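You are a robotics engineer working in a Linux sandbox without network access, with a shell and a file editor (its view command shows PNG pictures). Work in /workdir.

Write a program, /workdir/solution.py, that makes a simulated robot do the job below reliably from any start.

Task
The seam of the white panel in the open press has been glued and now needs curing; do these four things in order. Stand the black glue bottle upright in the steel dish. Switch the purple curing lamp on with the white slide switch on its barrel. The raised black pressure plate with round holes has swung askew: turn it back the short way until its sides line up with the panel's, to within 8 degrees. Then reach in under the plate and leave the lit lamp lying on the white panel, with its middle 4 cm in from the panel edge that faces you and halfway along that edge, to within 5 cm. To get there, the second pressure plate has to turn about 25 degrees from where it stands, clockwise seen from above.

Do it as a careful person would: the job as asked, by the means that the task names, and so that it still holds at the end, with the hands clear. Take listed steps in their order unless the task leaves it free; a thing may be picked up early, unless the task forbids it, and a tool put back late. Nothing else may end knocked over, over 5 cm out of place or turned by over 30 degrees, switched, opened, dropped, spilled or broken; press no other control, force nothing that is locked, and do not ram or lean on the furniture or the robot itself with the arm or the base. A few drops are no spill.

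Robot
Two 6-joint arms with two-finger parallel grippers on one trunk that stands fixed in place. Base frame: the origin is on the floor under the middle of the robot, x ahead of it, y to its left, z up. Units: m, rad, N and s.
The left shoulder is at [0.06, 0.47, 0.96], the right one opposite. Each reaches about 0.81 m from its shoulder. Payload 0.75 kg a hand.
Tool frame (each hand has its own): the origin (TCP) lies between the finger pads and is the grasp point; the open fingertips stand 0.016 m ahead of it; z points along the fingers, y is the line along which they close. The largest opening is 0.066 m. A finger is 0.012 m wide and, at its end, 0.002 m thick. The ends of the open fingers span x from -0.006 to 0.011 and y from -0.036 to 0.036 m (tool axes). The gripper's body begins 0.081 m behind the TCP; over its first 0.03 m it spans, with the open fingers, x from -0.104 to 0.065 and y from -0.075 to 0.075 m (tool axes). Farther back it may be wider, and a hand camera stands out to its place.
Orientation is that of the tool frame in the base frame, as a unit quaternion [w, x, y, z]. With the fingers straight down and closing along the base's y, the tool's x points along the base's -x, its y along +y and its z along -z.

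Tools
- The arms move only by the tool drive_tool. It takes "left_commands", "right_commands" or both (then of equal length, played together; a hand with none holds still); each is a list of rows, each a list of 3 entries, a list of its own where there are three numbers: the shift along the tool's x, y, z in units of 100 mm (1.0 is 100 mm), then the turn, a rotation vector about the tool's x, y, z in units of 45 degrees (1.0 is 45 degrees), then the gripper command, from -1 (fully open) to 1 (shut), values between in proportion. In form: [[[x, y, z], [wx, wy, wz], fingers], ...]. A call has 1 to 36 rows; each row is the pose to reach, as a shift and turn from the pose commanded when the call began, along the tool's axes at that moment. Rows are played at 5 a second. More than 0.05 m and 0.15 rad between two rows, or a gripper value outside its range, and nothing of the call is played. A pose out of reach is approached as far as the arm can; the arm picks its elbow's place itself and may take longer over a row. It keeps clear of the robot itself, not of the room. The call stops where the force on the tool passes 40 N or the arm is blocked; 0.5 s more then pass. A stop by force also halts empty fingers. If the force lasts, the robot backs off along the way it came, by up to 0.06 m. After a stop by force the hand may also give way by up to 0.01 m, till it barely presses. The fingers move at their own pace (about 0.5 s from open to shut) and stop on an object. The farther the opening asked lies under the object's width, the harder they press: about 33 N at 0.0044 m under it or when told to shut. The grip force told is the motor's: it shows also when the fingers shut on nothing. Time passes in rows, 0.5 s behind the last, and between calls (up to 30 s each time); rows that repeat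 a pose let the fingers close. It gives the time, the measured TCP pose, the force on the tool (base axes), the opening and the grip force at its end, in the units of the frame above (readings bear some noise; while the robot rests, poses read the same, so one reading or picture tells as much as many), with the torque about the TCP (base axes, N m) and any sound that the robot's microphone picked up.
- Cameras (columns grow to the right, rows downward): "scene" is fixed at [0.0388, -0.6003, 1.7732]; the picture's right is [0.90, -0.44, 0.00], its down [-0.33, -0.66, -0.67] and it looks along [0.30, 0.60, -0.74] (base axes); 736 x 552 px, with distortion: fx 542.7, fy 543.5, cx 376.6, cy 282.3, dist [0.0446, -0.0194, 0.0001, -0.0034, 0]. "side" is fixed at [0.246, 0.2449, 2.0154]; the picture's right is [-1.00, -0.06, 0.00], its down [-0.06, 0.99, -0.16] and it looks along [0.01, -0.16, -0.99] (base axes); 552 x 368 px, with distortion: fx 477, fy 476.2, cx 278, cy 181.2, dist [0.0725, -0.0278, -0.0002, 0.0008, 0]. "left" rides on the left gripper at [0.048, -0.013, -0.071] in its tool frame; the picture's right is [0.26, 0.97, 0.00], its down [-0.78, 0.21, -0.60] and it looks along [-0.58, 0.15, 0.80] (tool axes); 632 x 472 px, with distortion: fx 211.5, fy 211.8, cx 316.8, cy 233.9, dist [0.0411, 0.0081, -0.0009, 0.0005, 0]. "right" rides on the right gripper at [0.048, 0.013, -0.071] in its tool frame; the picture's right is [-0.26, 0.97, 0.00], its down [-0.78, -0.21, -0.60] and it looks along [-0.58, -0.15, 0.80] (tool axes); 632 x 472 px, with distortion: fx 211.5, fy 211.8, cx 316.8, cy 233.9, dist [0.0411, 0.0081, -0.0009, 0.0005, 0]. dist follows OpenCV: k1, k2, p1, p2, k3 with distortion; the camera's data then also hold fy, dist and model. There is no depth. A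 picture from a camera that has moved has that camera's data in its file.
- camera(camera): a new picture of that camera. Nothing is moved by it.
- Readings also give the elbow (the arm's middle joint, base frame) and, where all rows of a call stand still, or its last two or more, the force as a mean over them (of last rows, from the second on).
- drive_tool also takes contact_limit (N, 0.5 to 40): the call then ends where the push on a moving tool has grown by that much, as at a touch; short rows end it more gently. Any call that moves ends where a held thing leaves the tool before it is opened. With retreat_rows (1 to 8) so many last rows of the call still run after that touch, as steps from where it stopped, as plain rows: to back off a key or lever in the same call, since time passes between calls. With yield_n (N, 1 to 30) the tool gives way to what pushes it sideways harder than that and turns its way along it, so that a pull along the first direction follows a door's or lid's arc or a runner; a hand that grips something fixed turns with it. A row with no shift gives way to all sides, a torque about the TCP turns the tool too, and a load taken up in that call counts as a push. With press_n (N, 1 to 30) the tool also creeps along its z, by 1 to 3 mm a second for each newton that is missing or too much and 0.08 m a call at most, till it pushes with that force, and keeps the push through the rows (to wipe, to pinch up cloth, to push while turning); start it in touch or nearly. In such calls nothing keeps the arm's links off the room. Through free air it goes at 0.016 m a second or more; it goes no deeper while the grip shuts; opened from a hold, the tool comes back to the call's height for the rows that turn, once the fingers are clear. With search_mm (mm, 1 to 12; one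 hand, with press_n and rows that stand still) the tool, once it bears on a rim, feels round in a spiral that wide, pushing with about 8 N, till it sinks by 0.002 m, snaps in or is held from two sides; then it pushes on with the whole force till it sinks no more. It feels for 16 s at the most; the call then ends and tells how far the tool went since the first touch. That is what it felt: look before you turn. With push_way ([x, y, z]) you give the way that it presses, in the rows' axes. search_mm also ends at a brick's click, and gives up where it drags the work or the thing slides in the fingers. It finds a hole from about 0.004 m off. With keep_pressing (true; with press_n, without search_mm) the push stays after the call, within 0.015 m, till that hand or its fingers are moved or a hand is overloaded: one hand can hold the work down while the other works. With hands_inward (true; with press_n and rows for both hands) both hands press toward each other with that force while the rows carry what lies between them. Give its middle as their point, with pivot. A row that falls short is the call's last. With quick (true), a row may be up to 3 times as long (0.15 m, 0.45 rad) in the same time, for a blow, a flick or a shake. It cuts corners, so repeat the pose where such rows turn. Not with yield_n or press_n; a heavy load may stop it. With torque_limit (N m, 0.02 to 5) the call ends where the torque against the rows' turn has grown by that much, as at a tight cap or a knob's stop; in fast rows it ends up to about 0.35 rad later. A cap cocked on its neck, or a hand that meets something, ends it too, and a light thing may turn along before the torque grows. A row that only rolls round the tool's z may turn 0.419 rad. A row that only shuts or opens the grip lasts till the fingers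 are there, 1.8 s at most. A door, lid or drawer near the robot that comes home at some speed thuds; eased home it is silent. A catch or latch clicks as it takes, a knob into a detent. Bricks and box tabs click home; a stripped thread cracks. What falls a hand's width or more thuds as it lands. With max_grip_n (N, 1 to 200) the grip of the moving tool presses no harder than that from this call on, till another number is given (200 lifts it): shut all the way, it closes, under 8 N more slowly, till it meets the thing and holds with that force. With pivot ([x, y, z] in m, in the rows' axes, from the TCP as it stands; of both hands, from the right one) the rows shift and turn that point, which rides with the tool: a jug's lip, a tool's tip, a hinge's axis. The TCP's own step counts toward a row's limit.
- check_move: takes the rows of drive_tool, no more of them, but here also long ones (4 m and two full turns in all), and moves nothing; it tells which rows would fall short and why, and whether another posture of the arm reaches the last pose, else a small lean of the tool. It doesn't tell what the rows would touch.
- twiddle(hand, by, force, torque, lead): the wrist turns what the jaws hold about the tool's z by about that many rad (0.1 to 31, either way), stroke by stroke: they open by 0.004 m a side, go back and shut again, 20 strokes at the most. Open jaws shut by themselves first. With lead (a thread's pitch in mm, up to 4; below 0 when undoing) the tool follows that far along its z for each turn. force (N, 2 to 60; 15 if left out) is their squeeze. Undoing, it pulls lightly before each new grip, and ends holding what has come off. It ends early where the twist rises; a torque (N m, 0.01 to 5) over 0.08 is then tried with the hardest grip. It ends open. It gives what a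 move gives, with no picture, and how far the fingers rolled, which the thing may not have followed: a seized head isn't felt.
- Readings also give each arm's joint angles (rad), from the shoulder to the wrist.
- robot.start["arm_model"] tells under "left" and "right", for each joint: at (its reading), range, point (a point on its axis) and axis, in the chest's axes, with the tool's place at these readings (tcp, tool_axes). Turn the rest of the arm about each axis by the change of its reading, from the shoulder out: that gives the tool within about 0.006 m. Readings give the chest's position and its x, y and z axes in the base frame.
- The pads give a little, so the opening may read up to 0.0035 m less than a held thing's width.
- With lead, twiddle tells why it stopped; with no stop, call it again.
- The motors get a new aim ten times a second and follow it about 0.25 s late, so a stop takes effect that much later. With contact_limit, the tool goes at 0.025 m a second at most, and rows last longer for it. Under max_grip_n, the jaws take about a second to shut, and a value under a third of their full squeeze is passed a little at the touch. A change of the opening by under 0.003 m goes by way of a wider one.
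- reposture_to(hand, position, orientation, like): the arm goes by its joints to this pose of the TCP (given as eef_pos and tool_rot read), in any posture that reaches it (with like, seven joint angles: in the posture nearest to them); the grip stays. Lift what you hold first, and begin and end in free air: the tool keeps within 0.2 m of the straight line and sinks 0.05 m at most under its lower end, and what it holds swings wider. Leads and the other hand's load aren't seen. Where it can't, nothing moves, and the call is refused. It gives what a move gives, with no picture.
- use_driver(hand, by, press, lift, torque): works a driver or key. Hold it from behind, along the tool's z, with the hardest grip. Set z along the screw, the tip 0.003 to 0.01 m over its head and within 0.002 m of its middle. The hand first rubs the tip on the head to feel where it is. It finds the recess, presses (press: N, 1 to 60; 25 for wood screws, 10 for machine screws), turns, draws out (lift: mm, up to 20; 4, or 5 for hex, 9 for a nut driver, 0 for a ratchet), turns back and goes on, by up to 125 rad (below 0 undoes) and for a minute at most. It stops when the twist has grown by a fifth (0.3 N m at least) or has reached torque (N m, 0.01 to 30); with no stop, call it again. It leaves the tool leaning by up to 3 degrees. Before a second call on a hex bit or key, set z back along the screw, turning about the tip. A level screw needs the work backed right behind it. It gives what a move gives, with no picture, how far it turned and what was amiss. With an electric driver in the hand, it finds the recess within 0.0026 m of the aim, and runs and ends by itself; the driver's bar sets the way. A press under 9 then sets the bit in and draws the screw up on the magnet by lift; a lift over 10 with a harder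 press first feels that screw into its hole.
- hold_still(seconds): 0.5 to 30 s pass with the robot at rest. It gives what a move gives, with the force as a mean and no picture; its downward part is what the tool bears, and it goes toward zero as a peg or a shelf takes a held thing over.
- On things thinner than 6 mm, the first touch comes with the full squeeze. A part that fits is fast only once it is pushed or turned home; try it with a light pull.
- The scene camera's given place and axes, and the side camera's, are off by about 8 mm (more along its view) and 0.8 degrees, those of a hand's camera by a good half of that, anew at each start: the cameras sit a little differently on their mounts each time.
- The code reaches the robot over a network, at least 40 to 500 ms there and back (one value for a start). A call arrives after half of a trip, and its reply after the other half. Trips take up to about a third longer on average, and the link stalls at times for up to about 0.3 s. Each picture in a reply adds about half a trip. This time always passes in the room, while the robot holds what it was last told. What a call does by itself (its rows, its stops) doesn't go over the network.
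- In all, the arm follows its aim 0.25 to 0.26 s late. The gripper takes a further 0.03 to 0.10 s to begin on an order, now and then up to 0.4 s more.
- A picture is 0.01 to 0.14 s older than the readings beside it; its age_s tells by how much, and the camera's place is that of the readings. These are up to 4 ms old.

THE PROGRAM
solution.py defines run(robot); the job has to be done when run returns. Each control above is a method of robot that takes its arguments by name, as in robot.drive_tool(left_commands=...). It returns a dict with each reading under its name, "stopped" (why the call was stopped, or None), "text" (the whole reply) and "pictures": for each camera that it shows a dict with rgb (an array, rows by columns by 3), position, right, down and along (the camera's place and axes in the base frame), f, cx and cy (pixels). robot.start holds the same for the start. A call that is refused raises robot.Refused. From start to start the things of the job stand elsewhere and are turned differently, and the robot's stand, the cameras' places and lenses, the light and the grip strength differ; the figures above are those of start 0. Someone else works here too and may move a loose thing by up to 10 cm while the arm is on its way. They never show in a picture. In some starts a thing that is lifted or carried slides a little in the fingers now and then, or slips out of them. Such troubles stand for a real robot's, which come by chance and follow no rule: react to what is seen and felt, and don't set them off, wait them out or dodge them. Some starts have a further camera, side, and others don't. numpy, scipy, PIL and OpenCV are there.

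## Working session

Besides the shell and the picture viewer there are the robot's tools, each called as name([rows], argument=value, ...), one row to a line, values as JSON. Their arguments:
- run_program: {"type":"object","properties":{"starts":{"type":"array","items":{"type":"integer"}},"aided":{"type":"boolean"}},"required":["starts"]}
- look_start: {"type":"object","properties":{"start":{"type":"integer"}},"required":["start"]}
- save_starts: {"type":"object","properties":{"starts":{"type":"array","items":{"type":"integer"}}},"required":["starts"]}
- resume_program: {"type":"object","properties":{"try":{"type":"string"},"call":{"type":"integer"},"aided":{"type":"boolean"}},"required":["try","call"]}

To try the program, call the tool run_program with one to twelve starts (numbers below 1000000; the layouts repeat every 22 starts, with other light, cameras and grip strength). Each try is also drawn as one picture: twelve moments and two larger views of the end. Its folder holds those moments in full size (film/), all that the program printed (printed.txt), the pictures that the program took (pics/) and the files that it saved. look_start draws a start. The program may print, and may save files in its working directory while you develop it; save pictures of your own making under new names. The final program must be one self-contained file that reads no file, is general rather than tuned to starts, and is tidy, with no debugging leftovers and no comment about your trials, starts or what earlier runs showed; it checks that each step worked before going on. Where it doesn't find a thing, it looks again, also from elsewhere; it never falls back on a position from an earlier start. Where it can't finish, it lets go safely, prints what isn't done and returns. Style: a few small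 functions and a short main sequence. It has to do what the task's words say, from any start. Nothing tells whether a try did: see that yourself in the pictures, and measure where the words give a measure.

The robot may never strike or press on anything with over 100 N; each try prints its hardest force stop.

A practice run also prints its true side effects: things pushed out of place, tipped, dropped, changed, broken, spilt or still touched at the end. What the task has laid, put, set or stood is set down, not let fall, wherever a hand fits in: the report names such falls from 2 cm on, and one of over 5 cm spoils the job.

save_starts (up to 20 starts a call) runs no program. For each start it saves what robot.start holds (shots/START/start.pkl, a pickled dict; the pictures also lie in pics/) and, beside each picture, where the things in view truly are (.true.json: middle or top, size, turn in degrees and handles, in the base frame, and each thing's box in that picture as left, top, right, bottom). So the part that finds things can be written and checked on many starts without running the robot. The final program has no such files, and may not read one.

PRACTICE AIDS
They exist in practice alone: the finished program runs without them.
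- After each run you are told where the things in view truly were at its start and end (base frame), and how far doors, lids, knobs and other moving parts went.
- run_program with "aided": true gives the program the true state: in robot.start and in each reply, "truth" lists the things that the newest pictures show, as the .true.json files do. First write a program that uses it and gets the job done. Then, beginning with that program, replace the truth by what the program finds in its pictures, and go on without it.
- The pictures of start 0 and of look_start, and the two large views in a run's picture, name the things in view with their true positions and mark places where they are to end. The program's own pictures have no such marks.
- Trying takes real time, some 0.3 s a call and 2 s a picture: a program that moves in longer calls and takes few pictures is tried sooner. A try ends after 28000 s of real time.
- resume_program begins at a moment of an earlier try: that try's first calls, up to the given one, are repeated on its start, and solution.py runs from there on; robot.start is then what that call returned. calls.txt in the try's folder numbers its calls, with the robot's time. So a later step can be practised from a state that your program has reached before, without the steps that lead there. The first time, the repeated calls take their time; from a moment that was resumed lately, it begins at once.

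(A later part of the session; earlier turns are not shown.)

```bash
cd /workdir/dev && export OMP_NUM_THREADS=1 OPENBLAS_NUM_THREADS=1 && python ev.py 026 | cut -c1-300; grep -n "" ../runs/026_start82/say.txt | grep -v "plate\|lamp\|^[0-9]*:roll" | cut -c1-110 | head -150
```

```text
026_start78 38 F29 dn0.5/14 sw0.09 dn0.5/24 sw0.93 sw0.93 dn-0.6/14 dn0.8/14 | big 3:10.2/86/0.63 19:11.2/142/0.8
026_start79 38 F24 dn1.4/12 sw0.06 dn-1.8/20 sw0.95 sw0.95 dn-2.5/18 dn0.4/10 | big 17:10.7/149/0.88
026_start80 38 F27 dn11.7/12 15:lamp[38, -89, 0] sw0.09 dn0./21 sw0.93 sw0.93 dn3./11 dn0.3/16 | big 19:13.6/145/0.86
026_start81 33 F28 dn0.3/14 sw0.18 dn-0.9/19 sw0.84 sw0.84 dn1.2/11 dn-0.7/10 | big 8:10.2/115/0.8
026_start82 58 F26 9:dish[-32, 36, 0] 12:dish[16, -18, 0] 15:dish[14, -24, 0] 18:dish[-20, 24, 0] dn1.3/12 23:dish[22, -16, 0] 28:dish[-24, -18, 0] dn2.5/10 33:dish[26, 20, 0] dn7.3/16 42:lamp[14, -16, 5] sw0.09 dn-0.8/20 sw0.95 sw0.95 dn-0.1/12 | big 15:19.7/80/0.66 34:15.1/125/0.61 43:17.5/133/0.7
026_start83 37 F31 dn3.3/15 13:lamp[6, 48, -8] 14:lamp[-21, 33, 6] sw0.1 dn-0.3/23 sw0.96 sw0.96 dn-1.5/19 dn0.9/12 | big 8:13.9/112/0.67
026_start84 31 F26 dn3.5/12 sw0.1 dn-0.9/22 sw0.95 sw0.95 dn-1./11 | big 11:10.3/103/0.88
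026_start85 25 F25 dn6.5/10 sw0.13 dn-0.4/21 sw0.96 sw0.96 dn-1.3/14 | big 3:11.2/158/0.68
026_start86 33 F26 3:lamp[-2, 17, -1] 3:dish[-2, 16, 0] 3:bottle[0, 17, -1] 8:dish[-2, -18, 0] dn4.1/12 sw0.11 dn1.2/23 sw0.92 sw0.92 dn1./13 dn0.8/15 | big 3:15.6/203/0.86 10:15.5/181/0.83
026_start87 36 F25 dn4.9/14 sw0.18 dn0.1/22 sw0.94 sw0.94 dn0.7/11 dn0.8/10 | big 
026_start93 35 F33 dn0.8/11 14:lamp[-69, 10, 1] sw0.08 dn0.6/26 sw0.93 sw0.93 dn1.8/12 dn-0.9/12 | big 19:20.7/62/0.81
026_start95 36 F22 dn3.1/13 14:lamp[34, -75, 2] 15:lamp[7, -17, 0] sw0.05 dn-0.2/22 sw0.95 sw0.95 dn-1./10 dn0.5/12 | big 
1:PRINT STEP finding the press
2:press 82.08 [0.51, -0.01] 25.23
3:look 0 l [-0.277  0.308  1.149] [-25.  82.  25.] d 9.4 3.7 214 0.62
6:    dish 1.25 [-0.22, 0.26] 1.0
7:  seen dish [-0.218  0.262  0.8  ] 0.0 1.0
8:    bottle 7 [47, 47, 46, 45, 43, 42, 36]
9:  seen bottle [-0.127  0.135  0.801] 0.0 1.0
12:look 1 r [-0.285 -0.286  1.154] [62. 79. 12.] d 4.3 6.5 306 0.88
15:    dish 0.39 [-0.02, -0.24] 0.14
16:    bottle 1 [49]
17:  seen bottle [-0.126  0.135  0.801] 0.0 1.0
20:PRINT STEP standing the glue bottle in the dish
21:look 2 l [-0.187  0.229  1.053] [-59.  66.   1.] d 4.1 0.2 217 0.75
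24:    dish 0.5 [-0.03, 0.04] 0.2
25:    bottle 1 [92]
26:  seen bottle [-0.127  0.133  0.802] 0.0 1.0
29:look 3 l [-0.378  0.212  0.983] [  22.   35. -178.] d 2.8 0.5 128 0.84
32:    dish 1.0 [-0.22, 0.26] 1.0
33:  seen dish [-0.216  0.264  0.8  ] 0.0 1.0
34:    bottle 1 [76]
35:  seen bottle [-0.128  0.136  0.802] 0.0 1.0
38:route 0.02 5
39:plan left 17 [-0.134  0.136  0.865] [ 0. 26.  0.] to [-0.216  0.264  0.814] 48
40:look 4 l [-0.251  0.148  0.932] [ 6. 26. 60.] d 2.0 0.5 181 0.93
42:    dish 0.44 [0.14, 0.41] 0.21
43:    bottle 1 [91]
44:  seen bottle [-0.13   0.133  0.802] 0.0 1.0
47:look 5 l [-0.185  0.138  0.892] [ 0. 26. -0.] d 1.4 0.2 67 0.71
50:    dish 0.36 [-0.22, 0.26] 0.23
51:    bottle 1 [68]
52:  seen bottle [-0.128  0.134  0.801] 0.0 1.0
55:settle 1 2.7 [ 2. 11.  6.  3.  4.  4.]
56:settle 1 1.2 [ 2. 11.  6.  3.  4.  4.]
57:grip 0.0453
58:look 6 l [-0.133  0.134  0.865] [ 0. 26.  1.] d 0.2 0.1 43 0.9
59:hand [94.2, 94.2] [-0.6, -0.1, -1.3, -0.2, -1.2, 0.4]
61:    dish 0.4 [0.18, 0.28] 0.31
63:route 0.02 5
64:look 7 l [-0.207  0.124  0.907] [20. 24. -4.] d 0.4 0.1 37 0.67
65:hand [83.1, 49.3] [0.0, 0.0, 0.0, -0.1, 0.1, -0.2]
67:    dish 0.7 [-0.22, 0.26] 0.49
68:  seen dish [-0.22   0.258  0.8  ] 0.0 1.0
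70:route 0.029 4
71:look 8 l [-0.225  0.253  0.933] [47. 28. -1.] d 0.4 0.1 73 0.79
72:hand [77.3, 73.4] [-0.2, -0.0, 0.5, -0.0, 0.9, -0.1]
74:    dish 0.36 [-0.22, 0.32] 0.21
76:route 0.029 3
77:look 9 r [-0.245  0.05   0.929] [ 80.  21. 179.] d 0.0 0.0 30 0.22
79:    dish 0.84 [-0.25, 0.29] 0.71
80:  seen dish [-0.252  0.294  0.8  ] 0.0 1.0
82:route 0.029 3
83:look 10 l [-0.225  0.256  0.935] [48. 27. -1.] d 0.3 0.1 58 0.89
84:hand [75.8, 75.7] [-0.0, 0.0, 0.0, -0.0, 0.1, -0.0]
86:    dish 0.36 [0.18, 0.29] 0.42
88:look 11 l [-0.25   0.286  0.931] [83. 27. -0.] d 0.0 0.0 5 0.54
89:hand [69.7, 71.6] [0.1, 0.0, -0.4, -0.0, -0.8, 0.0]
91:    dish 0.44 [-0.04, 0.38] 0.2
93:route 0.029 4
94:look 12 r [-0.399  0.156  0.925] [ 39.  21. 179.] d 0.0 0.0 29 0.35
96:    dish 0.82 [-0.24, 0.28] 0.83
97:  seen dish [-0.236  0.276  0.8  ] 0.0 1.0
99:route 0.029 4
100:look 13 l [-0.25   0.286  0.931] [84. 27. -0.] d 0.0 0.0 10 0.76
101:hand [69.9, 71.9] [0.0, 0.0, -0.0, -0.0, -0.0, -0.0]
103:    dish 0.44 [-0.05, 0.37] 0.19
105:look 14 l [-0.238  0.273  0.932] [83. 27. -0.] d 0.0 0.0 11 0.66
106:hand [76.7, 76.8] [0.0, 0.0, -0.0, -0.0, 0.0, -0.0]
108:    dish 0.41 [-0.05, 0.36] 0.24
110:route 0.029 4
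111:look 15 r [-0.364  0.129  0.913] [ 35.  21. 175.] d 19.7 3.8 80 0.66
114:    dish 1.05 [-0.22, 0.25] 0.85
115:  seen dish [-0.222  0.252  0.8  ] 0.0 1.0
118:route 0.029 4
119:look 16 l [-0.237  0.272  0.931] [83. 27. -0.] d 0.0 0.0 17 0.71
120:hand [73.7, 73.8] [0.0, -0.0, -0.0, -0.0, -0.0, -0.0]
122:    dish 0.41 [-0.05, 0.36] 0.25
124:look 17 l [-0.226  0.25   0.928] [48. 27.  1.] d 0.3 0.1 71 0.79
125:hand [74.5, 64.6] [-0.1, -0.0, 0.3, -0.1, 0.5, -0.1]
127:    dish 0.38 [-0.23, 0.35] 0.26
129:route 0.029 3
130:look 18 r [-0.243  0.045  0.929] [ 79.  21. 179.] d 0.0 0.0 25 0.18
132:    dish 0.9 [-0.24, 0.28] 0.7
133:  seen dish [-0.242  0.276  0.8  ] 0.0 1.0
135:route 0.029 3
136:look 19 l [-0.226  0.25   0.929] [47. 27.  0.] d 0.4 0.1 71 0.86
137:hand [77.4, 68.6] [-0.0, 0.0, 0.1, -0.1, 0.1, -0.1]
139:    dish 0.38 [-0.24, 0.35] 0.28
141:PRINT Setback: the thing does not get to its place.
142:look 20 l [-0.242  0.27   0.931] [83. 27. -1.] d 0.0 0.0 10 0.56
143:hand [71.4, 71.6] [0.1, 0.0, -0.4, 0.0, -0.7, -0.0]
145:    dish 0.45 [-0.05, 0.36] 0.2
147:route 0.029 4
148:look 21 l [-0.211  0.147  0.875] [60. 27.  0.] d 0.6 0.1 45 0.77
149:hand [92.9, 90.9] [-0.1, 0.0, 0.2, -0.3, 0.3, -0.1]
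151:    dish 0.47 [-0.22, 0.26] 0.46
153:settle 0 2.7 [ 2. 11.  6.  3.  4.  4.]
154:down [ 0.1 -1.4  1.3] 12
155:look 22 l [-0.212  0.145  0.863] [58. 26. -1.] d 0.3 0.1 44 0.74
156:hand [93.8, 93.8] [-0.1, -0.1, -0.1, -0.0, -0.2, -0.0]
158:    dish 0.46 [-0.22, 0.26] 0.46
160:route 0.029 3
161:look 23 l [-0.255  0.074  0.953] [60. 50.  1.] d 1.0 0.1 52 0.6
163:    dish 0.76 [-0.22, 0.26] 0.55
164:  seen dish [-0.22  0.26  0.8 ] 0.0 1.0
165:    bottle 1 [98]
166:  seen bottle [-0.211  0.147  0.801] 0.0 1.0
168:route 0.029 3
169:plan left 28 [-0.211  0.151  0.865] [-90.  48.   0.] to [-0.22   0.26   0.814] 12
170:route 0.029 7
171:look 24 l [-0.274  0.049  0.952] [-77.  55.  11.] d 0.3 0.1 137 0.94
174:    dish 0.39 [-0.05, -0.24] 0.22
175:    bottle 1 []
176:    bottle 7 []
177:    bottle 7 []
180:route 0.029 5
181:look 25 l [-0.207  0.189  0.916] [-88.  47.   1.] d 1.4 0.3 168 0.72
184:    dish 0.49 [-0.19, -0.2] 0.24
185:    bottle 1 [92]
186:  seen bottle [-0.211  0.145  0.804] 0.0 1.0
189:settle 2 0.8 [ 3. 11.  5.  3.  2.  3.]
190:settle 1 1.4 [ 3. 11.  6.  3.  3.  4.]
191:grip 0.0453
192:look 26 l [-0.214  0.15   0.873] [-91.  49.  -1.] d 1.4 0.2 75 0.86
193:hand [41.8, 41.9] [2.7, -0.3, 0.2, -0.2, -1.6, 0.3]
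195:    dish 0.23 [-0.23, 0.11] 0.28
197:route 0.029 4
198:look 27 l [-0.22   0.262  0.938] [-78.  49.   0.] d 2.0 0.5 130 0.93
199:hand [73.5, 74.7] [0.1, 0.0, -0.2, -0.0, -0.1, -0.0]
201:    dish 0.44 [-0.22, 0.26] 0.15
203:route 0.029 3
204:look 28 r [-0.303  0.122  0.982] [59. 52. -2.] d 0.0 0.0 56 0.44
206:    dish 0.95 [-0.24, 0.24] 0.93
207:  seen dish [-0.244  0.242  0.8  ] 0.0 1.0
209:route 0.029 3
210:look 29 l [-0.222  0.264  0.937] [-78.  49.  -0.] d 0.4 0.2 118 0.94
211:hand [75.3, 75.3] [0.0, 0.0, -0.0, -0.0, -0.0, -0.0]
213:    dish 0.44 [-0.22, 0.26] 0.14
215:look 30 l [-0.242  0.243  0.935] [-90.  50.  -0.] d 0.9 0.2 100 0.79
216:hand [76.3, 76.3] [-0.1, -0.0, 0.2, 0.0, 0.1, 0.0]
218:    dish 0.56 [0.13, 0.01] 0.19
220:route 0.029 3
221:look 31 r [-0.323  0.105  0.99 ] [58. 51. -1.] d 0.0 0.0 43 0.4
223:    dish 0.83 [-0.24, 0.24] 0.86
224:  seen dish [-0.244  0.24   0.8  ] 0.0 1.0
226:route 0.029 3
227:settle 0 3.5 [ 3. 11.  6.  3.  3.  4.]
228:down [ 0.8 -1.   2.5] 10
229:look 32 l [-0.242  0.244  0.883] [-90.  49.  -1.] d 0.7 0.3 43 0.9
230:hand [58.5, 63.3] [0.1, 0.0, -0.0, 0.0, -0.7, -0.0]
232:    dish 0.51 [-0.22, 0.26] 0.22
```

```bash
cd /workdir/dev && ls -la && cat build.sh && wc -l p*.py && ls /workdir
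```

```text
total 395420
drwxr-xr-x  2 agent agent      4096 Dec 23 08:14 .
drwxr-xr-x 14 agent agent      4096 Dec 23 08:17 ..
-rw-r--r--  1 agent agent     13970 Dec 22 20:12 ba.pkl
-rw-r--r--  1 agent agent      1509 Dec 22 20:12 ba.py
-rw-r--r--  1 agent agent    199318 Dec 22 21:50 ba2.pkl
-rw-r--r--  1 agent agent      4465 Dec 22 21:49 ba2.py
-rw-r--r--  1 agent agent    126970 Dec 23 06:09 bev0.pkl
-rw-r--r--  1 agent agent    122055 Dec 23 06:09 bev1.pkl
-rw-r--r--  1 agent agent     16164 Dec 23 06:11 bew0.pkl
-rw-r--r--  1 agent agent     20585 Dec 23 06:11 bew1.pkl
-rw-r--r--  1 agent agent      2176 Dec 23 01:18 bfit.py
-rwxr-xr-x  1 agent agent       145 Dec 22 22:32 build.sh
-rw-r--r--  1 agent agent      1336 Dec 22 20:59 bx.py
-rw-r--r--  1 agent agent      1173 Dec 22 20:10 data.py
-rw-r--r--  1 agent agent      3231 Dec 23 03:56 dbg.py
-rw-r--r--  1 agent agent       911 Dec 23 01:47 dl.py
-rw-r--r--  1 agent agent      1556 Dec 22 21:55 dv.py
-rw-r--r--  1 agent agent      1105 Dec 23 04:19 e1.py
-rw-r--r--  1 agent agent     14477 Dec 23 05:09 e2.py
-rw-r--r--  1 agent agent      5215 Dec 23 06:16 e3.py
-rw-r--r--  1 agent agent      2466 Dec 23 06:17 e4.py
-rw-r--r--  1 agent agent      1266 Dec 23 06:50 e5.py
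-rw-r--r--  1 agent agent       503 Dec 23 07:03 e6.py
-rw-r--r--  1 agent agent       314 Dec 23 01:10 ed.py
-rw-r--r--  1 agent agent      4348 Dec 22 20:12 efit.py
-rw-r--r--  1 agent agent     82504 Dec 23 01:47 el.npy
-rw-r--r--  1 agent agent       868 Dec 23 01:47 el.py
-rw-r--r--  1 agent agent      1230 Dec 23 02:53 ev.py
-rw-r--r--  1 agent agent       380 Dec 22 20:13 f1.py
-rw-r--r--  1 agent agent      1862 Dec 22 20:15 f2.py
-rw-r--r--  1 agent agent      1462 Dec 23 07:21 final.py
-rw-r--r--  1 agent agent     13596 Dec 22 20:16 fing.pkl
-rw-r--r--  1 agent agent       697 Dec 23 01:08 fl.py
-rw-r--r--  1 agent agent      1215 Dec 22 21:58 fr.py
-rw-r--r--  1 agent agent      2698 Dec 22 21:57 g1.py
-rw-r--r--  1 agent agent 129475933 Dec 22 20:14 h1.pkl
-rw-r--r--  1 agent agent      3013 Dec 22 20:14 h1.py
-rw-r--r--  1 agent agent 171324592 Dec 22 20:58 h2.pkl
-rw-r--r--  1 agent agent       565 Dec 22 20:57 h2.py
-rw-r--r--  1 agent agent       624 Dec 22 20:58 h3.py
-rw-r--r--  1 agent agent  86155409 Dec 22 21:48 h4.pkl
-rw-r--r--  1 agent agent       980 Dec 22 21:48 h4.py
-rw-r--r--  1 agent agent       377 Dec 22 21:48 h5.py
-rw-r--r--  1 agent agent       471 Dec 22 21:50 h6.py
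-rw-r--r--  1 agent agent      2077 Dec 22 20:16 kin.py
-rw-r--r--  1 agent agent       782 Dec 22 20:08 kin0.py
-rw-r--r--  1 agent agent      1295 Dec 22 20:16 kin1.py
-rw-r--r--  1 agent agent       892 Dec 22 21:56 lay.py
-rw-r--r--  1 agent agent      2167 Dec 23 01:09 lfit.py
-rw-r--r--  1 agent agent     37437 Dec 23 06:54 lpA0.pkl
-rw-r--r--  1 agent agent     33980 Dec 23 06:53 lpA1.pkl
-rw-r--r--  1 agent agent     37437 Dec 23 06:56 lpB0.pkl
-rw-r--r--  1 agent agent     33980 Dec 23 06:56 lpB1.pkl
-rw-r--r--  1 agent agent     37437 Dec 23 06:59 lpC0.pkl
-rw-r--r--  1 agent agent     33980 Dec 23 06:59 lpC1.pkl
-rw-r--r--  1 agent agent     37437 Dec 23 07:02 lpD0.pkl
-rw-r--r--  1 agent agent     33980 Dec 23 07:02 lpD1.pkl
-rw-r--r--  1 agent agent       703 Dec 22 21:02 mfit.py
-rw-r--r--  1 agent agent      1334 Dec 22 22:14 mock.py
-rw-r--r--  1 agent agent       693 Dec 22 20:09 mont.py
-rw-r--r--  1 agent agent       709 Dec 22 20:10 o1.py
-rw-r--r--  1 agent agent      1429 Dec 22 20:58 o2.py
-rw-r--r--  1 agent agent       781 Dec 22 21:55 o3.py
-rw-r--r--  1 agent agent       217 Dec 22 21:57 o4.py
-rw-r--r--  1 agent agent      5092 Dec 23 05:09 p1_geom.py
-rw-r--r--  1 agent agent      5330 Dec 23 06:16 p2_model.py
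-rw-r--r--  1 agent agent      9313 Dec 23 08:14 p3_vision.py
-rw-r--r--  1 agent agent      2578 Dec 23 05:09 p4_kin.py
-rw-r--r--  1 agent agent     17779 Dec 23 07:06 p5_arm.py
-rw-r--r--  1 agent agent     12283 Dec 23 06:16 p6_find.py
-rw-r--r--  1 agent agent     28635 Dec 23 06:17 p7_task.py
-rw-r--r--  1 agent agent      2008 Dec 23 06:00 rl.py
-rw-r--r--  1 agent agent      1498 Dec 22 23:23 rp.py
-rw-r--r--  1 agent agent       447 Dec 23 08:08 s1.txt
-rw-r--r--  1 agent agent       446 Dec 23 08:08 s2.txt
-rw-r--r--  1 agent agent  12461933 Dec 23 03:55 sides.pkl
-rw-r--r--  1 agent agent      1994 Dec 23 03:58 sim.py
-rw-r--r--  1 agent agent       974 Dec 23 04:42 sim2.py
-rw-r--r--  1 agent agent       811 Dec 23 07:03 sim3.py
-rw-r--r--  1 agent agent      1372 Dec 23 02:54 sw.py
-rw-r--r--  1 agent agent       138 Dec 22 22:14 t1.py
-rw-r--r--  1 agent agent      1713 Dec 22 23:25 t10.py
-rw-r--r--  1 agent agent      1599 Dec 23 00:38 t11.py
-rw-r--r--  1 agent agent      2128 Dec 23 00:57 t12.py
-rw-r--r--  1 agent agent       665 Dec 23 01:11 t13.py
-rw-r--r--  1 agent agent      1644 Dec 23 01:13 t14.py
-rw-r--r--  1 agent agent      1431 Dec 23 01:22 t15.py
-rw-r--r--  1 agent agent      1242 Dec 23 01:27 t16.py
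-rw-r--r--  1 agent agent       768 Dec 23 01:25 t17.py
-rw-r--r--  1 agent agent       861 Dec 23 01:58 t18.py
-rw-r--r--  1 agent agent      1173 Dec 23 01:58 t19.py
-rw-r--r--  1 agent agent       836 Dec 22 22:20 t2.py
-rw-r--r--  1 agent agent       696 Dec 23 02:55 t20.py
-rw-r--r--  1 agent agent       855 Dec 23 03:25 t21.py
-rw-r--r--  1 agent agent      1262 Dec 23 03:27 t22.py
-rw-r--r--  1 agent agent       868 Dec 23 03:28 t23.py
-rw-r--r--  1 agent agent       636 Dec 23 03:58 t24.py
-rw-r--r--  1 agent agent       925 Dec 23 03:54 t25.py
-rw-r--r--  1 agent agent      1256 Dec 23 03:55 t26.py
-rw-r--r--  1 agent agent       525 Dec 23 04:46 t27.py
-rw-r--r--  1 agent agent      1095 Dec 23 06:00 t28.py
-rw-r--r--  1 agent agent       715 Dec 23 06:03 t29.py
-rw-r--r--  1 agent agent      1596 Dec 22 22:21 t3.py
-rw-r--r--  1 agent agent      1868 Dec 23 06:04 t30.py
-rw-r--r--  1 agent agent      1066 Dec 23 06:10 t31.py
-rw-r--r--  1 agent agent      2140 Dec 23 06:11 t32.py
-rw-r--r--  1 agent agent       455 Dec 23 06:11 t33.py
-rw-r--r--  1 agent agent       871 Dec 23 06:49 t34.py
-rw-r--r--  1 agent agent      1077 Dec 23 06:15 t35.py
-rw-r--r--  1 agent agent      1138 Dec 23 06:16 t36.py
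-rw-r--r--  1 agent agent      1040 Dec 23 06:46 t37.py
-rw-r--r--  1 agent agent      1446 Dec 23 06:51 t38.py
-rw-r--r--  1 agent agent       502 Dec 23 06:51 t39.py
-rw-r--r--  1 agent agent      1073 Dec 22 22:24 t3p.py
-rw-r--r--  1 agent agent       926 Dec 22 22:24 t4.py
-rw-r--r--  1 agent agent      1192 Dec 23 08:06 t40.py
-rw-r--r--  1 agent agent      1293 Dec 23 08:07 t41.py
-rw-r--r--  1 agent agent      2268 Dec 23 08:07 t42.py
-rw-r--r--  1 agent agent      1171 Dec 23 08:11 t43.py
-rw-r--r--  1 agent agent       657 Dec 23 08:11 t44.py
-rw-r--r--  1 agent agent       870 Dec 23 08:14 t45.py
-rw-r--r--  1 agent agent      1934 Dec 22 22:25 t5.py
-rw-r--r--  1 agent agent       806 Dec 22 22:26 t5p.py
-rw-r--r--  1 agent agent      1243 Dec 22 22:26 t6.py
-rw-r--r--  1 agent agent       744 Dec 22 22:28 t7.py
-rw-r--r--  1 agent agent       654 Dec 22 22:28 t7p.py
-rw-r--r--  1 agent agent       751 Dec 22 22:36 t8.py
-rw-r--r--  1 agent agent      1091 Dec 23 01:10 t9.py
-rw-r--r--  1 agent agent       343 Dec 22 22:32 tap.py
-rw-r--r--  1 agent agent      1215 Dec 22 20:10 tcam.py
-rw-r--r--  1 agent agent   3990892 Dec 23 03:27 tops.pkl
-rw-r--r--  1 agent agent       889 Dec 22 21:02 tri.py
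-rw-r--r--  1 agent agent      1854 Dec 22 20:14 vis.py
-rw-r--r--  1 agent agent      2382 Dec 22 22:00 x1.py
-rw-r--r--  1 agent agent       761 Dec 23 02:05 x2.py
-rw-r--r--  1 agent agent       898 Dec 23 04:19 x3.py
-rw-r--r--  1 agent agent       825 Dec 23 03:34 x4.py
#!/bin/sh
cd /workdir/dev; cat p1_geom.py p2_model.py p3_vision.py p4_kin.py p5_arm.py p6_find.py p7_task.py dbg.py tap.py "$@" > ../solution.py
  127 p1_geom.py
   87 p2_model.py
  166 p3_vision.py
   54 p4_kin.py
  338 p5_arm.py
  238 p6_find.py
  611 p7_task.py
 1621 total
dev
dev_v011
dev_v015
dev_v018
dev_v019
dev_v020
dev_v023
dev_v026
final_024.py
m0.png
m1.png
m2.png
pics
runs
shots
solution.py
start0
tab.py
```

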